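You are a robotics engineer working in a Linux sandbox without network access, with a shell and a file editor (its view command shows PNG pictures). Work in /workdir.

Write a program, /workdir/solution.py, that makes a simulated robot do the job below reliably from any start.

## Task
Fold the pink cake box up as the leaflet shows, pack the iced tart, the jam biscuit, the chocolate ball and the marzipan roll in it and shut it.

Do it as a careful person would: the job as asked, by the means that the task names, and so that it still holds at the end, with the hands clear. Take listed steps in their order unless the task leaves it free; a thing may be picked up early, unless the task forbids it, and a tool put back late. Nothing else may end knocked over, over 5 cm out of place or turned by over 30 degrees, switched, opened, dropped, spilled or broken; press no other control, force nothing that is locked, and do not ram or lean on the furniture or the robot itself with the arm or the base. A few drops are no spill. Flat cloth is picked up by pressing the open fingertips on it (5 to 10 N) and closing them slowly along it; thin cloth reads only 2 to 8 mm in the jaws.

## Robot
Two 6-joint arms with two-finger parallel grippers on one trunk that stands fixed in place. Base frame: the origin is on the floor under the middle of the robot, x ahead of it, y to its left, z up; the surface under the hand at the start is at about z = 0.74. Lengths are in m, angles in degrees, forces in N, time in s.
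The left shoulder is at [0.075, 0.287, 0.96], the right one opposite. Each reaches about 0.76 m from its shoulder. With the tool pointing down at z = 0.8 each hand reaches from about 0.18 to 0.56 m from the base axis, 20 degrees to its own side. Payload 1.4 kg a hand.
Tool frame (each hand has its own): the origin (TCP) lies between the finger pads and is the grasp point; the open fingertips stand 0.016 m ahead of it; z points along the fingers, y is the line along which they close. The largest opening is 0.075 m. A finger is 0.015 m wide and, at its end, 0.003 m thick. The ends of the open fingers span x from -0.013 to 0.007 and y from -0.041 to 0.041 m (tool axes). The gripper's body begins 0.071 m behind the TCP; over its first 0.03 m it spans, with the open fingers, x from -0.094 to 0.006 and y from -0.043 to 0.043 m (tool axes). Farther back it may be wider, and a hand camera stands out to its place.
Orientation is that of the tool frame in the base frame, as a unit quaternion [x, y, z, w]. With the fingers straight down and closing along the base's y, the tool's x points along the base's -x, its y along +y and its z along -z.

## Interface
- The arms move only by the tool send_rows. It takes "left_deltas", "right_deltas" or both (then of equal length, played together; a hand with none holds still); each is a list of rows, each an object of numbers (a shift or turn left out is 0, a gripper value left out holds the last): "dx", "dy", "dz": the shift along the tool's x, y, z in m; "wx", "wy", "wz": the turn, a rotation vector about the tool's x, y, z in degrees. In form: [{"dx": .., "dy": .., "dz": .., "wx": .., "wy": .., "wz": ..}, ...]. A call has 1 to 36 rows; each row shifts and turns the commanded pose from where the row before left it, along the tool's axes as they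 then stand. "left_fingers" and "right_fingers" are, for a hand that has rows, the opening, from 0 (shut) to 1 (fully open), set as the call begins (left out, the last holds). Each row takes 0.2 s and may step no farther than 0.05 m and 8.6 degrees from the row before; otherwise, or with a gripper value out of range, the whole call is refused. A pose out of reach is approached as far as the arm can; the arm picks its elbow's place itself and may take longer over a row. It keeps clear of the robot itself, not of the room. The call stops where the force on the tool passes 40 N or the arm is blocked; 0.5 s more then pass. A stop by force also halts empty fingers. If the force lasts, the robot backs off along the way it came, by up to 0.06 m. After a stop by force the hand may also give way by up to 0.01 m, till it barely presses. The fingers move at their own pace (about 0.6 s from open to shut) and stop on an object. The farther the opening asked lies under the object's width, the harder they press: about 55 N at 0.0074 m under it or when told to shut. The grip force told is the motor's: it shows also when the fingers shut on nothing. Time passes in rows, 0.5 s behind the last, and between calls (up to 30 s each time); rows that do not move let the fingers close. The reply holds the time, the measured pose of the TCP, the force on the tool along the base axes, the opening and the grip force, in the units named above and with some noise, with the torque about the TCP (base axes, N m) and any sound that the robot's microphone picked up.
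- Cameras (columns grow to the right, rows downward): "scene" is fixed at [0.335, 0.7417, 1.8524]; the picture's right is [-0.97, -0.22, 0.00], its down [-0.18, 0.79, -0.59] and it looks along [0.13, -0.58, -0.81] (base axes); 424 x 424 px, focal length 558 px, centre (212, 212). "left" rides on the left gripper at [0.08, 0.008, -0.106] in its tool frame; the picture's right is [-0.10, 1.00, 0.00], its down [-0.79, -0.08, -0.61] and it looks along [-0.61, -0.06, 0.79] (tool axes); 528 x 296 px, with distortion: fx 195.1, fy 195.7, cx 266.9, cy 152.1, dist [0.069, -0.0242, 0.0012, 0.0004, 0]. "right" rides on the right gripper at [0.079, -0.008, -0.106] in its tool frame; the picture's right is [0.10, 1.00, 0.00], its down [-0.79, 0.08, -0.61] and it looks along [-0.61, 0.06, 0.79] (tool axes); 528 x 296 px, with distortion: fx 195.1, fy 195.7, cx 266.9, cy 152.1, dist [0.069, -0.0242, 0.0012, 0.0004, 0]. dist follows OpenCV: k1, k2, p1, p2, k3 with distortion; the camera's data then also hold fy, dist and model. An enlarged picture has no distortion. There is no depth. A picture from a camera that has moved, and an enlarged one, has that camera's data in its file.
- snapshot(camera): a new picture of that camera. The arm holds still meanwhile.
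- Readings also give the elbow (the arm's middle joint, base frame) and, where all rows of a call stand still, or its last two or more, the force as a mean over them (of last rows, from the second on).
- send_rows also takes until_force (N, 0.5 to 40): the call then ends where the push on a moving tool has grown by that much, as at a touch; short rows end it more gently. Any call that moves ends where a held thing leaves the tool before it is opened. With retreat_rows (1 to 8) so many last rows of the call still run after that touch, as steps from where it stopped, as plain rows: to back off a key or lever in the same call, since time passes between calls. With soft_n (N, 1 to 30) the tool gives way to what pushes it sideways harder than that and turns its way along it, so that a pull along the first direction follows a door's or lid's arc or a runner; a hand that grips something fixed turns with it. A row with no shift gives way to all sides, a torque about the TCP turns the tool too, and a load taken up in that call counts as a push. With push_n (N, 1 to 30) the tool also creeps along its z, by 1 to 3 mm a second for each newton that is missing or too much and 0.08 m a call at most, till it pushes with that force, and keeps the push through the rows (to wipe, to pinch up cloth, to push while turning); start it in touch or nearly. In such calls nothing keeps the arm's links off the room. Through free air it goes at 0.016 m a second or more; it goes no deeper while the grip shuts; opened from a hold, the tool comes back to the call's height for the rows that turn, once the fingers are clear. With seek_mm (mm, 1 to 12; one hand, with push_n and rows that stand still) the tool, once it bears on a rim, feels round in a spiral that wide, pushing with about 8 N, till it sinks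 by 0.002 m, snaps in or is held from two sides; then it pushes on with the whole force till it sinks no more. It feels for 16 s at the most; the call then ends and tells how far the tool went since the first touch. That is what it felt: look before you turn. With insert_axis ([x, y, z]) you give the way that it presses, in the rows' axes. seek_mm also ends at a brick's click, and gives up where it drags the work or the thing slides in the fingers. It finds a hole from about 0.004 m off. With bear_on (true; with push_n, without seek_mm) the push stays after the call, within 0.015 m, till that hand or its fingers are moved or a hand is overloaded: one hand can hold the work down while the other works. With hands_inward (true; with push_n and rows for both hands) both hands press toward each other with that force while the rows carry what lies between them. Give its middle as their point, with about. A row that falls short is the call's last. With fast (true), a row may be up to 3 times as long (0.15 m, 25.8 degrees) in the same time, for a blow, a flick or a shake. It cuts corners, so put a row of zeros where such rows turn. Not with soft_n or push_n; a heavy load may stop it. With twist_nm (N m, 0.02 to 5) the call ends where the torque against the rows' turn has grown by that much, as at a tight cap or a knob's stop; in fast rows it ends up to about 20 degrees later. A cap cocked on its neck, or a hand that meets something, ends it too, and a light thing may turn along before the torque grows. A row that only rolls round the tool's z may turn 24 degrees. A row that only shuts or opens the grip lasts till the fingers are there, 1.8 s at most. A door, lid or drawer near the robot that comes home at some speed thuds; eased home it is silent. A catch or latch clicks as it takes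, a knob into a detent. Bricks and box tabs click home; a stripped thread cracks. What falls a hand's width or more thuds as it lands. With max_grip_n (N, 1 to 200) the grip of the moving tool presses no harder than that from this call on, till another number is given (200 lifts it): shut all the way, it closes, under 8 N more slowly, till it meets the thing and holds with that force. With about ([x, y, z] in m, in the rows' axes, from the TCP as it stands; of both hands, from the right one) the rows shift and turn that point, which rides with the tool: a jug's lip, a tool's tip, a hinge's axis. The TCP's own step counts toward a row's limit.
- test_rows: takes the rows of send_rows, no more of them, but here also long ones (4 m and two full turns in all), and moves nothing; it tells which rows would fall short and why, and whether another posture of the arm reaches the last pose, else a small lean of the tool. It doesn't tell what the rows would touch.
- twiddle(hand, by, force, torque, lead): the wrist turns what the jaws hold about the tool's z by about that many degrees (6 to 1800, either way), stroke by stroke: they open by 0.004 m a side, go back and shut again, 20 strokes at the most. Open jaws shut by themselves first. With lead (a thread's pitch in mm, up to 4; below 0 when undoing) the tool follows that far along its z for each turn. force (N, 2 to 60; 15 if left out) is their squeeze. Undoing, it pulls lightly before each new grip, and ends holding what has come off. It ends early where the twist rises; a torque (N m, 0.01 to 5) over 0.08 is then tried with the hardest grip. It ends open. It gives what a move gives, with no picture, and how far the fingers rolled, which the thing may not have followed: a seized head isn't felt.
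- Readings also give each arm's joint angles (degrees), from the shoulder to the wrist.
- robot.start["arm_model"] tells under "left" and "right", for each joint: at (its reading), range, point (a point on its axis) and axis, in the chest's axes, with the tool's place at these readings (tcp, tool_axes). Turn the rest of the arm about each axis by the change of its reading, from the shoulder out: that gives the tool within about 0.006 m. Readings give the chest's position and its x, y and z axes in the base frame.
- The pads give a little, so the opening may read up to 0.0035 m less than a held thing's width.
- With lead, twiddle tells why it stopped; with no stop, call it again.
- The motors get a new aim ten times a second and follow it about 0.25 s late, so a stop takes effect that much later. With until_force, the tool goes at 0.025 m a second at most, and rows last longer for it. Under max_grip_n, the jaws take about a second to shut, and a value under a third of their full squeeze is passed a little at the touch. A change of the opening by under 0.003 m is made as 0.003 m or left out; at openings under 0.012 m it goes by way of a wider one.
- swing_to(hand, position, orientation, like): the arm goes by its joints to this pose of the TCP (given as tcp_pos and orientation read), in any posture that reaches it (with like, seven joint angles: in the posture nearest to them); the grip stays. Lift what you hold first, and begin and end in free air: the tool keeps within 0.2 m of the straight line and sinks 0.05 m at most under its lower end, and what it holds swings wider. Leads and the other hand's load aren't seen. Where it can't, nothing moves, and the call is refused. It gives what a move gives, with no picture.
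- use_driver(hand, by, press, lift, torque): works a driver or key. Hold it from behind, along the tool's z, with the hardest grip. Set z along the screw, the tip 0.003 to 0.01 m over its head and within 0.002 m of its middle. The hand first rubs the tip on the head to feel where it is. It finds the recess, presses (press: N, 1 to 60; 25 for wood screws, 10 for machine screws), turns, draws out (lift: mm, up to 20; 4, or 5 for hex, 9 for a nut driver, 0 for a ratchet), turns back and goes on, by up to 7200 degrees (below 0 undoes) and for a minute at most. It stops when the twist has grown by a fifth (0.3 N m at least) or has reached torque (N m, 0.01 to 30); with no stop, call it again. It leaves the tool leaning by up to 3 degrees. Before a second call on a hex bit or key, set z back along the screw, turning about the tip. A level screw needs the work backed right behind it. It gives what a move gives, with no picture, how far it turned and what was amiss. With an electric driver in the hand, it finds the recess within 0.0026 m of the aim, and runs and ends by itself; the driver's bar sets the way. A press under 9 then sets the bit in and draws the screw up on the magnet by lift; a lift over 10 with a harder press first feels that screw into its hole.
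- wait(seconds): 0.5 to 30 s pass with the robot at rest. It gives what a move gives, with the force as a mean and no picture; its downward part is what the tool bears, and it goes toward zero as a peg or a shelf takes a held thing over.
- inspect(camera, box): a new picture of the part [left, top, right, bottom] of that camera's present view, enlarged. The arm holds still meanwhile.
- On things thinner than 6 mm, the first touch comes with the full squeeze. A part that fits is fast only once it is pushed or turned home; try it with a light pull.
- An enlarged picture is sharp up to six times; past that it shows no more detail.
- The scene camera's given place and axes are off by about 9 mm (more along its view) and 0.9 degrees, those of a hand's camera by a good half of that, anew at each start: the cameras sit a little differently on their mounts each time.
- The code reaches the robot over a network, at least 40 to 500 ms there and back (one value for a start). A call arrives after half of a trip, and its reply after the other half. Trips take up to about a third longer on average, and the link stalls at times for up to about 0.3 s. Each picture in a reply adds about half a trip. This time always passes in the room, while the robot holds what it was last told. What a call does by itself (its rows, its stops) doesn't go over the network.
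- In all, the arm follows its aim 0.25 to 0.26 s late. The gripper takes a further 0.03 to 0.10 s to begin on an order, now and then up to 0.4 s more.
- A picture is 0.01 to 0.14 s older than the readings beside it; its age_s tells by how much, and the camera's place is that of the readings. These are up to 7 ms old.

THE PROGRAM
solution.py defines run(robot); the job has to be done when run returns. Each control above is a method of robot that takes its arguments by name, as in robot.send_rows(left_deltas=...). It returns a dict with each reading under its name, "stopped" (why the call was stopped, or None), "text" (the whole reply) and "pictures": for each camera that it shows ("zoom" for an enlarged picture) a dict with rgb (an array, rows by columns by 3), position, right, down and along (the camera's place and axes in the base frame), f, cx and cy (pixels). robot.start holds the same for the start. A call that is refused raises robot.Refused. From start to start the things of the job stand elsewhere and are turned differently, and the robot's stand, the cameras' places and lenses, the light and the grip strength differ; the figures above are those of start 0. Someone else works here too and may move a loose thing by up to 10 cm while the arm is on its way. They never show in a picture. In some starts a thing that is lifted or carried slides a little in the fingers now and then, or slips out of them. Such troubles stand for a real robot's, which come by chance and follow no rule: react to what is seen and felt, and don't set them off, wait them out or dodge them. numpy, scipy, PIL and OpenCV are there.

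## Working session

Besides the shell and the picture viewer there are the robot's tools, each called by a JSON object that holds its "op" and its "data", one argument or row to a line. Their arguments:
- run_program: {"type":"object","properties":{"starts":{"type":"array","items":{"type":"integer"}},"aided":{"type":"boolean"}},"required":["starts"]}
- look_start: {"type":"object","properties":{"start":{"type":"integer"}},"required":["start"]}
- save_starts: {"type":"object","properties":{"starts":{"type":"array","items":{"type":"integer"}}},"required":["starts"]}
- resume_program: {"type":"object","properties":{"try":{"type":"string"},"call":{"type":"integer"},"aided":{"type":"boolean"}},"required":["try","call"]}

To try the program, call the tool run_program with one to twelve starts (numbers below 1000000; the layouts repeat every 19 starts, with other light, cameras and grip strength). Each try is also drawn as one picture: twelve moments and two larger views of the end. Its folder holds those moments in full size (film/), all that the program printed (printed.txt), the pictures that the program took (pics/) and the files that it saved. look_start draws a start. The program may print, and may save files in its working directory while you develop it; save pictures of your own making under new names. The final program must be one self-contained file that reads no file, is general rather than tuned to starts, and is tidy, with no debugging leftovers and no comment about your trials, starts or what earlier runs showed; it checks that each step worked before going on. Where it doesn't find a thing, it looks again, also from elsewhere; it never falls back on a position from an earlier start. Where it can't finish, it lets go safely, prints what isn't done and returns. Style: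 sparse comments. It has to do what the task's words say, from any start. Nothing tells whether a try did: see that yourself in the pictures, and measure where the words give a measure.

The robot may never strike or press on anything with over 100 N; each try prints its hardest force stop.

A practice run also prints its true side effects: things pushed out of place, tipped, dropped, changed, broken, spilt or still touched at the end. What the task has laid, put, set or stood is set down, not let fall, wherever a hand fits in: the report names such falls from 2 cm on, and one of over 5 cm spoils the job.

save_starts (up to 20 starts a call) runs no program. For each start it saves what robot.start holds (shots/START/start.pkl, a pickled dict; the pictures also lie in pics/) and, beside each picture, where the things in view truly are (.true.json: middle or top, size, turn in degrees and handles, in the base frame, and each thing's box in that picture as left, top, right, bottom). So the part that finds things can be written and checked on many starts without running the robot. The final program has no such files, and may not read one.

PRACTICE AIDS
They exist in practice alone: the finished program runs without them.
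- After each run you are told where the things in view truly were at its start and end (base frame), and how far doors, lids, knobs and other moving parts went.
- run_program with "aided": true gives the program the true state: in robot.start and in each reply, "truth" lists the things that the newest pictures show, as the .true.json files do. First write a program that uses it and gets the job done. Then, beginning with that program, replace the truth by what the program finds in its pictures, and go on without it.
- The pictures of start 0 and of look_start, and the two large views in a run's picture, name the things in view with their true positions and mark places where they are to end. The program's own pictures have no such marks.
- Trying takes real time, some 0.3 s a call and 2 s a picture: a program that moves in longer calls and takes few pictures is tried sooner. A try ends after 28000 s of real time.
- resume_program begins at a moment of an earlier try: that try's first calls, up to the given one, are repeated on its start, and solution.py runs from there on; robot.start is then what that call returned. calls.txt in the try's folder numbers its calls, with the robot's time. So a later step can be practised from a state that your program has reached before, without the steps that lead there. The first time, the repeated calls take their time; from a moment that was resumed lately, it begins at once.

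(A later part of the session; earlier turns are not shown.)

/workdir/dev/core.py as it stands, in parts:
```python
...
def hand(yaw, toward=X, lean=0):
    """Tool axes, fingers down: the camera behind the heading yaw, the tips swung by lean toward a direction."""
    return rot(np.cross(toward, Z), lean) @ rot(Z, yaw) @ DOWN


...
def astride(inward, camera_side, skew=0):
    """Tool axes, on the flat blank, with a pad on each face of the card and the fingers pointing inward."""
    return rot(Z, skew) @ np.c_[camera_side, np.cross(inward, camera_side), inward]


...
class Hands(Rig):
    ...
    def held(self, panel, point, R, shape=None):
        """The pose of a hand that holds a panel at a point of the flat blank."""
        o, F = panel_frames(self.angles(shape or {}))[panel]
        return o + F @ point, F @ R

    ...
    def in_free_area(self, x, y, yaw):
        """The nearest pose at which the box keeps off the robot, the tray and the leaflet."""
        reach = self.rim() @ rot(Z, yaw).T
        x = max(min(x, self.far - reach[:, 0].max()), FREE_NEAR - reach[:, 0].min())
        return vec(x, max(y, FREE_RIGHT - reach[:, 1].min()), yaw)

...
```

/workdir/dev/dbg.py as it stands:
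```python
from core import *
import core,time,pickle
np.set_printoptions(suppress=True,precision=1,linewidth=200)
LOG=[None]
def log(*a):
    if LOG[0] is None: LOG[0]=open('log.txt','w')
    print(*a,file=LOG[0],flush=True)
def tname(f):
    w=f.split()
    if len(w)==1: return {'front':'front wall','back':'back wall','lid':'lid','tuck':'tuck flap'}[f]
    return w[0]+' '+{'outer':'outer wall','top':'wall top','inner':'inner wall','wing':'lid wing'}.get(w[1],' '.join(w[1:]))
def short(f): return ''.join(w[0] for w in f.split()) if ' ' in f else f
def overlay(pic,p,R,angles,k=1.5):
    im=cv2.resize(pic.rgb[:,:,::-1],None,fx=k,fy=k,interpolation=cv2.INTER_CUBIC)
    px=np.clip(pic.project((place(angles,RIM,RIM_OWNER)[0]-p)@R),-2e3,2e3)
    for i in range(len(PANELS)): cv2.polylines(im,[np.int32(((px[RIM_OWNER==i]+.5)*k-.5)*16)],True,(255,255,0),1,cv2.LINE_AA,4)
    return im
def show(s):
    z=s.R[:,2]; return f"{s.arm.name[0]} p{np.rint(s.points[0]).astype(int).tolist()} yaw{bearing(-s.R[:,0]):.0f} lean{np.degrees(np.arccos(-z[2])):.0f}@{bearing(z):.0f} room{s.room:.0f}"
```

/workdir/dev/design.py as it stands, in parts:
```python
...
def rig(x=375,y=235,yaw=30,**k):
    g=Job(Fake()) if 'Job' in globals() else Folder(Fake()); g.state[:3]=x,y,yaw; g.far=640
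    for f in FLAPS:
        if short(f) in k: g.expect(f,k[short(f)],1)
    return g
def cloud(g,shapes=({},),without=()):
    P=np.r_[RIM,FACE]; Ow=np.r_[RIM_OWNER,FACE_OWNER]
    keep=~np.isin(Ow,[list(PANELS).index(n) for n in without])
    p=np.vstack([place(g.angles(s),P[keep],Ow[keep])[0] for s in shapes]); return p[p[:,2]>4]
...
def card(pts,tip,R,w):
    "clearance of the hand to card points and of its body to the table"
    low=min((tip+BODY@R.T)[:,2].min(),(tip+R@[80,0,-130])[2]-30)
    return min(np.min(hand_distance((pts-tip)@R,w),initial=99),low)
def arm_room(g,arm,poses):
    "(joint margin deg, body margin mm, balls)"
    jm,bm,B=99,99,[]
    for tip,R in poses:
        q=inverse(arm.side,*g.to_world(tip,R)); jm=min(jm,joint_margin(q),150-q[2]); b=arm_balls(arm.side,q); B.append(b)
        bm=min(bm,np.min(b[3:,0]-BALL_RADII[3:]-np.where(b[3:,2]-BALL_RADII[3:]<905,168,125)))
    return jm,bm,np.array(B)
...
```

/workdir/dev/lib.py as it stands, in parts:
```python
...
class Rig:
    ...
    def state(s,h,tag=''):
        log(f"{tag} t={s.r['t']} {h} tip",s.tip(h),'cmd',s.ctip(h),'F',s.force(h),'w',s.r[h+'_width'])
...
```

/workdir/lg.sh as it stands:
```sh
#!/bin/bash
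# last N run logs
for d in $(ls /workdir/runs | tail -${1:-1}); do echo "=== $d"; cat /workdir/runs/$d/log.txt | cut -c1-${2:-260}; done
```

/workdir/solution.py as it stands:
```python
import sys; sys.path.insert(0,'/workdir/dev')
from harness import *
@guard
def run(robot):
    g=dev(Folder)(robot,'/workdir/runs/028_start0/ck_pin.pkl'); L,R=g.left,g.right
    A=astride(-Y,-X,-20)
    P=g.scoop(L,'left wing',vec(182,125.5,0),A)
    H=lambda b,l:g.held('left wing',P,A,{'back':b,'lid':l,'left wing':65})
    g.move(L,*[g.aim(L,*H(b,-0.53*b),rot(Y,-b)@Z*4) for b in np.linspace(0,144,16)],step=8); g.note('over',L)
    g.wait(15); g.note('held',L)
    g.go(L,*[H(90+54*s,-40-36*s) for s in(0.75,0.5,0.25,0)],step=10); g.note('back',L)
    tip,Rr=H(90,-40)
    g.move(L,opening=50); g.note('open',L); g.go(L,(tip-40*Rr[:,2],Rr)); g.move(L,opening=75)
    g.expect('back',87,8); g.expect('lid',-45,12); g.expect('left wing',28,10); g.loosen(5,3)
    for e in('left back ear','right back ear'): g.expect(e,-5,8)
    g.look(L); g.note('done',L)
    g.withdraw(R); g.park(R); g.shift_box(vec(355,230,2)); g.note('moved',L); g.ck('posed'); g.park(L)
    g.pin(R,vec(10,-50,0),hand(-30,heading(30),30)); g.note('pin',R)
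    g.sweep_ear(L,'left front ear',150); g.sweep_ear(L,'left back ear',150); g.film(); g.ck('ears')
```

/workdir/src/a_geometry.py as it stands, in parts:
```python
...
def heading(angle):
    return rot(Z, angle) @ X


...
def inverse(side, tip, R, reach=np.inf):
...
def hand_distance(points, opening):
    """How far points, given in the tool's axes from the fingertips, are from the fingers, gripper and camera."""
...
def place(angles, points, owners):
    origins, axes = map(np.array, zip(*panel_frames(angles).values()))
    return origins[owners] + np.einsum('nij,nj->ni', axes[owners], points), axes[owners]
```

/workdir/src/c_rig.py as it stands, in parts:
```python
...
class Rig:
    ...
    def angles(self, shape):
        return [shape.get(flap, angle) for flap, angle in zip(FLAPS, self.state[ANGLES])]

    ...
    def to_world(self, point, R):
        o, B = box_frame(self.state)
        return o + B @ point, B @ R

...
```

{"op": "resume_program", "data": {
  "try": "028_start0",
  "call": 106,
  "aided": true
}}

```text
start 0: the program ran to its end; ended at 247 s after 43 calls; force stops 0; side effects: cakebox is still touched; picture: runs/031_start0/film.png
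truly, at the start (base frame, m): pink cake box middle [0.407, 0.15, 0.741], turned -84.0 degrees; iced tart middle [0.486, -0.153, 0.756], turned -41.0 degrees; pink cake box inside top [0.411, 0.15, 0.742], turned -84.0 degrees; jam biscuit middle [0.558, -0.216, 0.756], turned -41.0 degrees; chocolate ball middle [0.407, -0.244, 0.759], turned -41.0 degrees; marzipan roll middle [0.48, -0.307, 0.756], turned -35.0 degrees; cake sheet middle [0.483, -0.23, 0.744], turned -41.0 degrees; pink cake box front wall middle [0.323, 0.141, 0.741], turned to 0.0 degrees (shut 90.0, open 0.0); pink cake box right front ear middle [0.337, 0.028, 0.741], turned to -0.0 degrees (shut 90.0, open 0.0); pink cake box left front ear middle [0.312, 0.254, 0.741], turned to -0.0 degrees (shut 90.0, open 0.0); pink cake box right inner wall middle [0.426, -0.022, 0.741], turned to 0.0 degrees (shut 90.0, open 0.0); pink cake box right outer wall middle [0.42, 0.034, 0.741], turned to -0.0 degrees (shut 90.0, open 0.0); pink cake box right wall top middle [0.423, 0.005, 0.741], turned to 0.0 degrees (shut 90.0, open 0.0); pink cake box left outer wall middle [0.394, 0.266, 0.741], turned to -0.0 degrees (shut 90.0, open 0.0); pink cake box left wall top middle [0.391, 0.294, 0.741], turned to 0.0 degrees (shut 90.0, open 0.0); pink cake box back wall middle [0.491, 0.159, 0.741], turned to -0.0 degrees (shut 90.0, open 0.0)
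truly, at the end (base frame, m): pink cake box middle [0.36, 0.23, 0.741], turned -88.0 degrees; iced tart middle [0.486, -0.153, 0.756], turned -41.0 degrees; pink cake box inside top [0.364, 0.23, 0.742], turned -88.0 degrees; jam biscuit middle [0.558, -0.216, 0.756], turned -41.0 degrees; chocolate ball middle [0.407, -0.244, 0.759], turned -41.0 degrees; marzipan roll middle [0.48, -0.307, 0.756], turned -35.0 degrees; pink cake box right outer wall middle [0.363, 0.113, 0.741], turned to 0.7 degrees (shut 90.0, open 0.0); pink cake box right back ear middle [0.439, 0.118, 0.758], turned to 0.2 degrees (shut 90.0, open 0.0); pink cake box back wall middle [0.437, 0.232, 0.759], turned to 45.0 degrees (shut 90.0, open 0.0); pink cake box right wall top middle [0.364, 0.084, 0.742], turned to -0.1 degrees (shut 90.0, open 0.0); pink cake box right front ear middle [0.302, 0.114, 0.765], turned to -1.1 degrees (shut 90.0, open 0.0); pink cake box front wall middle [0.3, 0.228, 0.767], turned to 85.6 degrees (shut 90.0, open 0.0); pink cake box right inner wall middle [0.365, 0.057, 0.742], turned to -0.1 degrees (shut 90.0, open 0.0); pink cake box left front ear middle [0.296, 0.342, 0.765], turned to -1.1 degrees (shut 90.0, open 0.0); pink cake box right lid wing middle [0.506, 0.132, 0.814], turned to 0.3 degrees (shut 90.0, open 0.0); pink cake box lid middle [0.501, 0.233, 0.812], turned to -8.0 degrees (shut 90.0, open 0.0)
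truly, parts that move: pink cake box front wall turns from 90 (shut) to 0 (open) degrees: 0 at the start, 0 to 89.7 on the way, 85.6 at the end; pink cake box right front ear turns from 90 (shut) to 0 (open) degrees: -0 at the start, -1.1 to -0 on the way, -1.1 at the end; pink cake box left front ear turns from 90 (shut) to 0 (open) degrees: -0 at the start, -1.1 to -0 on the way, -1.1 at the end; pink cake box right inner wall turns from 90 (shut) to 0 (open) degrees: 0 at the start, -0.1 to 0 on the way, -0.1 at the end; pink cake box right outer wall turns from 90 (shut) to 0 (open) degrees: -0 at the start, -0 to 1.1 on the way, 0.7 at the end; pink cake box right wall top turns from 90 (shut) to 0 (open) degrees: 0 at the start, -0.1 to 0 on the way, -0.1 at the end; pink cake box left outer wall turns from 90 (shut) to 0 (open) degrees: -0 at the start, -0 to 0.1 on the way, 0.1 at the end; pink cake box left wall top turns from 90 (shut) to 0 (open) degrees: 0 at the start, 0 to 0 on the way, -0 at the end
```

```bash
cd /workdir && ./lg.sh 1
```

```text
=== 031_start0
111 168s under l [182.9 109.1   1.2] f [-2.8 -5.6 -4. ] w44 | front=85(84) lw=23(26) | [409 172  79]  [404 176  81]
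113 169s gripped 22 1.00 l [178.3  92.9  16.8] f [0.3 2.9 2.8] w1 | front=85(84) back=2(0) lid=-3(0) lw=53(54) | [409 171  79]  [404 176  81]
115 177s over l [ 45.7  92.  119.3] f [ -4.8  -2.1 -13.7] w1 | front=85(84) back=94(0) lid=-16(0) lw=62(54) | [407 169  81]  [404 176  81]
117 192s held l [ 45.4  91.8 119.3] f [ -4.6  -2.3 -14.3] w1 | front=85(84) back=94(0) lid=-16(0) lw=62(54) | [407 169  81]  [404 176  81]
119 196s back l [ 95.5  91.6 112.8] f [-5.5  3.4  4.1] w1 | front=85(84) back=71(0) lid=-18(0) lw=65(54) | [407 169  81]  [404 176  81]
121 197s open l [ 88.5  94.5 108.7] f [-3.6  4.   6.7] w50 | front=85(84) back=59(0) lid=-7(0) lw=39(54) | [407 169  81]  [404 176  81]
  look#124 l ok=True shift 6.6 q 145 [0.0, 0.0]
124 200s done l [ 74.9 108.1 140.6] f [-2.5  4.   7. ] w75 | front=85(84) back=47(52) lbe=1(4) lw=36(36) rbe=0(3) | [407 169  81]  [406 172  83]
135 223s moved l [-59.3  -2.9  99.7] f [-0.9 -0.9  2.5] w75 | front=86(85) back=45(47) lbe=1(3) | [360 230   2]  [357 235   3]
== ck posed call 135 t 223.2
143 238s pin r [ 15.8 -57.4  -2.6] f [  0.3   0.2 -11.6] w0 | front=86(85) back=45(46) lid=-8(-7) | [360 230   2]  [357 235   3]
  # 144 ['left hand out of reach, approached as far as the arm can: row 17 (row 17: joint 6 at its end (1 is at the shoulder); short by 0.033 m and 2.0 degrees)']
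  # 146 ['left hand out of reach, approached as far as the arm can: row 5 (row 5: joint 6 at its end (1 is at the shoulder); short by 0.01 m and 1.0 degrees)']
  # 148 ['left hand out of reach, approached as far as the arm can: row 5 (row 5: joint 6 at its end (1 is at the shoulder); short by 0.01 m and 1.0 degrees)']
Traceback (most recent call last):
  File "/workdir/dev/harness.py", line 54, in run
    try: f(robot)
         ~^^^^^^^
  File "solution.py", line 19, in run
    g.sweep_ear(L,'left front ear',150); g.sweep_ear(L,'left back ear',150); g.film(); g.ck('ears')
    ~~~~~~~~~~~^^^^^^^^^^^^^^^^^^^^^^^^
  File "/workdir/dev/core.py", line 811, in sweep_ear
    self.hover(arm, tip - 55 * R[:, 2], R)
    ~~~~~~~~~~^^^^^^^^^^^^^^^^^^^^^^^^^^^^
  File "/workdir/dev/core.py", line 697, in hover
    raise Failure(f'the {arm.name} hand does not get to the box')
core.Failure: the left hand does not get to the box
```

```bash
cd /workdir/dev && cat >> design.py <<'E'
def robust(g,arm,poses,d=9,a=4):
    "worst margins over box pose errors: (joint margin, which joint, max q3, body)"
    p0=g.state[:3].copy(); w=(99,0); q3=0; bm=99
    for e in product((-d,d),(-d,d),(-a,a)):
        g.state[:3]=p0+e
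        for tip,R in poses:
            q=inverse(arm.side,*g.to_world(tip,R)); m=np.minimum(q-JOINT_RANGE[:,0],JOINT_RANGE[:,1]-q)
            w=min(w,(round(m.min()),int(m.argmin())+1)); q3=max(q3,q[2])
        bm=min(bm,arm_room(g,arm,poses)[1])
    g.state[:3]=p0
    return f'J{w[1]}:{w[0]} q3:{q3:.0f} b{bm:.0f}'
E
cat > d2.py <<'E'
from design import *
g=rig(front=86)
P=vec(156,103,0)
S=[(0,0),(25,-30),(50,-55),(90,-70),(120,-76),(144,-80),(90,-42)]
for pose in [(400,170,80),(400,150,95),(400,170,105)]:
  g.state[:3]=pose; print(pose,g.in_free_area(*pose))
  for skew,al in((-20,60),(-20,75),(-10,75),(-20,85)):
    A=astride(-Y,-X,skew)
    poses=[g.held('left wing',P,A,{'back':b,'lid':l,'left wing':al}) for b,l in S]
    print('  ',skew,al,robust(g,g.left,poses),[round(inverse(1,*g.to_world(*p))[2]) for p in poses])
g=rig(front=86,back=80,lid=-42,lw=35)
def ear_path(flap,s,hd,to,l0,l1,r=42,z=24,top=150):
    u=1 if 'back' in flap else -1
    p=[(g.on(flap,vec(u*(58.5+z),s*(88.5+r),-11),{flap:a}),hand(-hd*s,heading(-s*to),np.interp(a,[0,120],[l0,l1]))) for a in(-14,0,30,60,90,120,top)]
    return p+[(p[0][0]-55*p[0][1][:,2],p[0][1]),(p[4][0]+60*Z,p[4][1])]
def ear_angle(flap,tip,R):
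    keep=RIM_OWNER==list(PANELS).index(flap)
    for a in range(178,-40,-2):
        if hand_distance((place(g.angles({flap:a}),RIM[keep],RIM_OWNER[keep])[0]-tip)@R,0).min()<0.7: return a
for f,s,arm,opts in(('left front ear',1,g.left,[(70,90,27,27),(60,90,20,20)]),('left back ear',1,g.left,[(80,75,50,30),(70,70,50,30)]),('right back ear',-1,g.right,[(80,75,50,33),(70,70,50,33)]),('right front ear',-1,g.right,[(70,90,27,27)])):
  for o in opts:
    p=ear_path(f,s,*o); print(f,o,[ear_angle(f,*q) for q in p[:7]],[round(card(cloud(g,without=[f]),*q,0)) for q in p])
    for pose in((350,232,0),(350,235,8)):
        g.state[:3]=pose; print('      ',robust(g,arm,p),end='')
    print()
E
python3 d2.py
```

```text
(400, 170, 80) [400. 170.  80.]
   -20 60 J6:5 q3:159 b16 [139, 136, 138, 154, 155, 145, 154]
   -20 75 J6:-7 q3:145 b53 [128, 124, 126, 140, 139, 128, 139]
   -10 75 J6:-20 q3:146 b54 [135, 132, 133, 143, 138, 123, 138]
   -20 85 J6:-13 q3:135 b68 [119, 116, 117, 130, 129, 118, 129]
(400, 150, 95) [400. 150.  95.]
   -20 60 J6:-24 q3:173 b-12 [164, 162, 164, 163, 145, 123, 145]
   -20 75 J6:-29 q3:160 b17 [151, 149, 150, 148, 131, 110, 131]
   -10 75 J6:-38 q3:163 b14 [156, 154, 153, 146, 125, 102, 126]
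   -20 85 J6:-32 q3:150 b28 [142, 140, 140, 139, 122, 101, 122]
(400, 170, 105) [400. 170. 105.]
   -20 60 J6:-33 q3:184 b-50 [175, 173, 175, 165, 141, 117, 142]
   -20 75 J6:-37 q3:170 b-21 [162, 160, 160, 152, 129, 105, 130]
   -10 75 J6:-44 q3:171 b-22 [164, 163, 162, 147, 122, 96, 123]
   -20 85 J6:-38 q3:160 b-10 [152, 150, 150, 143, 122, 98, 122]
left front ear (70, 90, 27, 27) [-4, 14, 42, 66, 92, 118, 142] [19, 21, 26, 39, 34, 31, 15, 65, 47]
       J6:9 q3:143 b22       J6:15 q3:150 b-8
left front ear (60, 90, 20, 20) [8, 30, 48, 70, 92, 116, 140] [13, 14, 30, 30, 28, 26, 15, 59, 46]
       J6:26 q3:144 b18       J3:25 q3:150 b-16
left back ear (80, 75, 50, 30) [-6, 2, 30, 60, 88, 118, 144] [0, 6, 15, 20, 22, 18, 10, 46, 48]
       J6:-8 q3:133 b99       J6:-3 q3:138 b99
left back ear (70, 70, 50, 30) [-2, 4, 28, 60, 90, 120, 146] [0, 8, 12, 21, 22, 20, 12, 46, 50]
       J6:3 q3:134 b99       J6:9 q3:139 b82
right back ear (80, 75, 50, 33) [-6, 2, 30, 60, 88, 118, 142] [2, 10, 22, 30, 33, 28, 17, 43, 52]
       J3:27 q3:117 b99       J3:15 q3:106 b99
right back ear (70, 70, 50, 33) [-2, 4, 28, 60, 88, 118, 146] [2, 10, 21, 28, 29, 29, 21, 46, 51]
       J3:28 q3:119 b99       J3:17 q3:108 b99
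right front ear (70, 90, 27, 27) [-4, 14, 42, 66, 92, 118, 142] [19, 21, 26, 39, 40, 31, 15, 65, 47]
       J3:25 q3:108 b22       J3:15 q3:104 b41
```

```bash
cd /workdir; ls; wc -l src/*.py dev/*.py solution.py; cat src/a_geometry.py
```

```text
dev
lay.py
lay2.py
lg.sh
mont.py
pics
runs
shots
solution.py
src
start0
tmp
   213 src/a_geometry.py
   164 src/b_vision.py
   261 src/c_rig.py
   101 src/d_hands.py
    86 src/e_fold.py
     2 dev/build.py
     5 dev/colchk.py
    48 dev/colfit.py
    17 dev/colfit2.py
    24 dev/colfit3.py
    17 dev/colfit4.py
    21 dev/colfit5.py
   825 dev/core.py
     5 dev/d1.py
    25 dev/d2.py
     6 dev/d3.py
    19 dev/dbg.py
    57 dev/design.py
    56 dev/harness.py
    55 dev/kin.py
   213 dev/lib.py
    93 dev/old_fold.py
   125 dev/old_hands.py
    24 dev/ortho.py
    11 dev/t1.py
    16 dev/t10.py
    12 dev/t11.py
    13 dev/t2.py
    11 dev/t3.py
     8 dev/t4.py
    16 dev/t5.py
     8 dev/t6.py
    22 dev/t7.py
    18 dev/t8.py
    20 dev/t9.py
   120 dev/vis.py
    29 dev/viz.py
    19 solution.py
  2785 total
"""Folds the roll-end cake box, packs the four cakes and shuts it. Lengths are in mm, angles in degrees."""
from itertools import product

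import cv2
import numpy as np
from scipy.ndimage import gaussian_filter1d, map_coordinates
from scipy.spatial.distance import cdist
from scipy.spatial.transform import Rotation

X, Y, Z = np.eye(3)
O = np.zeros(3)
DOWN = np.diag([-1.0, 1.0, -1.0])
TABLE = 740.0


class Failure(Exception):
    pass


def vec(*values):
    return np.array(values, float)


def unit(v):
    return np.asarray(v, float) / np.linalg.norm(v)


def turn(rotvec):
    return cv2.Rodrigues(np.radians(np.asarray(rotvec, float)))[0]


def rot(axis, angle):
    return turn(unit(axis) * angle)


def rotvec(R):
    return np.degrees(Rotation.from_matrix(R).as_rotvec())


def heading(angle):
    return rot(Z, angle) @ X


def bearing(v):
    return np.degrees(np.arctan2(v[1], v[0]))


def wrap(angle, period=360):
    return (angle + period / 2) % period - period / 2


# ---------------------------------------------------------------- arm kinematics; a pose is (fingertips, tool axes)

TIP = vec(0, 0, 16)
JOINT_RANGE = np.array([[-148, 173], [-88, 118], [32, 175], [-88, 88], [2, 178], [-118, 118]], float)
JOINT_STIFFNESS = vec(80, 80, 80, 10, 10, 10) * 1000
UPPER_ARM, FOREARM, ELBOW_BEND = 264.0, 252.3, np.radians(13.77)


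def shoulder(side):
    return vec(60, 300 * side, 960)


def inverse(side, tip, R, reach=np.inf):
    wrist = tip - 43.8 * R[:, 0] - 182.4 * R[:, 2] - shoulder(side)
    out = heading(bearing(wrist))
    z = R[:, 2]
    pitch = np.arctan2(z @ out, z[2]) % (2 * np.pi)
    r, h = wrist @ out - 20 - 74 * np.sin(pitch), wrist[2] - 74 * np.cos(pitch)
    r = min(r, np.sqrt(reach ** 2 - h * h))
    c = (r * r + h * h - UPPER_ARM ** 2 - FOREARM ** 2) / (2 * UPPER_ARM * FOREARM)
    elbow = np.arccos(np.clip(c, -1, 1))
    q2 = np.arctan2(r, h) - np.arctan2(FOREARM * np.sin(elbow), UPPER_ARM + FOREARM * np.cos(elbow))
    q3 = elbow + ELBOW_BEND
    x = out * np.cos(pitch) - Z * np.sin(pitch)
    roll = np.arctan2(np.cross(x, R[:, 0]) @ z, x @ R[:, 0])
    lean = np.arcsin(np.clip(z @ np.cross(Z, out), -1, 1))
    return np.degrees([-side * np.arctan2(out[1], out[0]), q2, q3, pitch - q2 - q3,
                       np.pi / 2 + side * lean, -side * roll])


def links(side, joints):
    """The pose, and a point on each joint's axis and that axis."""
    q = np.radians(joints)
    out = heading(-side * joints[0])
    across = vec(-out[1], out[0], 0)
    link = lambda a: out * np.sin(a) + Z * np.cos(a)
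    pitch = q[1] + q[2] + q[3]
    p2 = shoulder(side) + 20 * out
    p3 = p2 + UPPER_ARM * link(q[1])
    p4 = p3 + FOREARM * link(q[1] + q[2] - ELBOW_BEND)
    p5 = p4 + 74 * link(pitch)
    lean = side * (q[4] - np.pi / 2)
    x0, z = link(pitch + np.pi / 2), link(pitch) * np.cos(lean) + across * np.sin(lean)
    x = rot(z, -side * joints[5]) @ x0
    points = np.array([shoulder(side), p2, p3, p4, p5, p5])
    axes = np.array([-side * Z, across, across, across, -side * x0, -side * z])
    return p5 + 43.8 * x + 182.4 * z, np.c_[x, np.cross(z, x), z], points, axes


def forward(side, joints):
    return links(side, joints)[:2]


def jacobian(side, joints):
    tip, _, points, axes = links(side, joints)
    return np.c_[np.cross(axes, tip - points), axes].T


def within_reach(side, tip, R):
    """The pose, drawn in toward the shoulder and turned as far as the joints' ranges call for."""
    return forward(side, np.clip(inverse(side, tip, R, 504), JOINT_RANGE[:, 0] + 2, JOINT_RANGE[:, 1] - 2))


def joint_margin(joints):
    return min(np.min(joints - JOINT_RANGE[:, 0]), np.min(JOINT_RANGE[:, 1] - joints))


HAND_BALLS = np.array([[-50, 0, -155], [-80, 54, -84], [-80, -54, -84], [85, 0, -134], [15, 0, -120],
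                       [-12, 55, -55], [-12, -55, -55], [0, 30, -10], [0, -30, -10]], float)
BALL_RADII = vec(50, 20, 20, 36, 22, 28, 24, 22, 14, 14, 14, 8, 12, 12, 8, 8)


def arm_balls(side, joints):
    """The centres of balls that cover the arm from the elbow on."""
    tip, R, (_, _, elbow, wrist, hub, _), axes = links(side, joints)
    motor = 75 * side * axes[4]
    return np.r_[np.linspace(elbow, wrist, 4), [(wrist + hub) / 2 + motor, hub + motor, hub], tip + HAND_BALLS @ R.T]


def hand_distance(points, opening):
    """How far points, given in the tool's axes from the fingertips, are from the fingers, gripper and camera."""
    x, y, height = points[:, 0], np.abs(points[:, 1]), -points[:, 2]
    fingers = np.max([x - 7, 0.6 * (-x - 7 - 1.4 * height), opening / 2 - y, y - opening / 2 - 2.5 - 0.3 * height,
                      -height, height - 63], 0)
    body = np.max([x - 7, -x - 94, y - 40 - 0.27 * opening, 63 - height], 0)
    return np.min([fingers, body, np.linalg.norm(points - [80, 0, -130], axis=1) - 30], 0)


# ---------------------------------------------------------------- the box; x points to the lid, y to the left

CARD = 1.5
HALF_DEPTH, HALF_WIDTH, HEIGHT = 58.5, 90.8, 52.0
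EAR = [(60, 88.5), (60, 138.5), (64.5, 142.5), (93, 142.5), (106.5, 118), (109, 88.5)]
WING = [(112.5, 82.4), (114.5, 91), (120, 100), (133, 112), (146, 120), (158, 125.5), (202.5, 125.5), (217.5, 82.4)]


def mirrored(half):
    return half + [(x, -y) for x, y in half[::-1]]


def scaled(outline, sx, sy):
    return [(x * sx, y * sy) for x, y in outline]


# Each panel: its parent, a point on its crease, the crease's axis and its outline on the flat blank.
PANELS = {
    'floor': (None, O, X, mirrored([(-58.5, 90.8), (58.5, 90.8)])),
    'front': ('floor', -58.5 * X, Y, mirrored([(-100.2, 3), (-103, 7.4), (-110.5, 10.5), (-110.5, 88.5), (-58.5, 88.5)])),
    'back': ('floor', 58.5 * X, -Y, mirrored([(58.5, 88.5), (110.7, 88.5)])),
    'lid': ('back', 110.7 * X, -Y, mirrored([(110.7, 82.4), (223.5, 82.4)])),
    'tuck': ('lid', 223.5 * X, -Y, mirrored([(223.5, 78), (247, 78), (256, 76), (263, 71), (267.5, 64), (269.5, 55)])),
}
for _name, _s in (('left', 1), ('right', -1)):
    for _part, _parent, _y, _outline in (
            ('outer', 'floor', 90.8, [(-58.5, 90.8), (-58.5, 142.8), (58.5, 142.8), (58.5, 90.8)]),
            ('top', _name + ' outer', 142.8, [(-55.5, 142.8), (-55.5, 147.6), (55.5, 147.6), (55.5, 142.8)]),
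            ('inner', _name + ' top', 147.6, [(-55.5, 147.6), (-52.7, 197.2), (52.7, 197.2), (55.5, 147.6)]),
            ('front ear', 'front', 88.5, scaled(EAR, -1, 1)),
            ('back ear', 'back', 88.5, EAR),
            ('wing', 'lid', 82.4, WING)):
        PANELS[f'{_name} {_part}'] = (_parent, _y * _s * Y, _s * X, scaled(_outline, 1, _s))
FLAPS = list(PANELS)[1:]


def panel_frames(angles):
    """Where each panel's flat coordinates lie in the box's frame, for the angles of FLAPS."""
    frames = {'floor': (CARD / 2 * Z, np.eye(3))}
    for name, angle in zip(FLAPS, angles):
        parent, point, axis, _ = PANELS[name]
        (o, R), Q = frames[parent], turn(axis * angle)
        frames[name] = (o + R @ (point - Q @ point), R @ Q)
    return frames


def rim_points(step):
    points, tangents, owners = [], [], []
    for i, (_, _, _, outline) in enumerate(PANELS.values()):
        corners = np.c_[outline, np.zeros(len(outline))]
        for a, b in zip(corners, np.roll(corners, -1, 0)):
            n = int(np.ceil(np.linalg.norm(b - a) / step))
            points += [a + (b - a) * k / n for k in range(n)]
            tangents += [(b - a) / n] * n
            owners += [i] * n
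    return np.array(points), np.array(tangents), np.array(owners)


def face_points(step):
    grid = np.mgrid[-110:270:step, -192:197:step].reshape(2, -1).T.astype(float)
    inside = [(x, y, 0, i) for i, panel in enumerate(PANELS.values()) for x, y in grid
              if cv2.pointPolygonTest(np.float32(panel[3]), (x, y), True) > 1]
    return np.array(inside)[:, :3], np.array(inside)[:, 3].astype(int)


RIM, RIM_STEP, RIM_OWNER = rim_points(5)
FACE, FACE_OWNER = face_points(16)


def place(angles, points, owners):
    origins, axes = map(np.array, zip(*panel_frames(angles).values()))
    return origins[owners] + np.einsum('nij,nj->ni', axes[owners], points), axes[owners]
```

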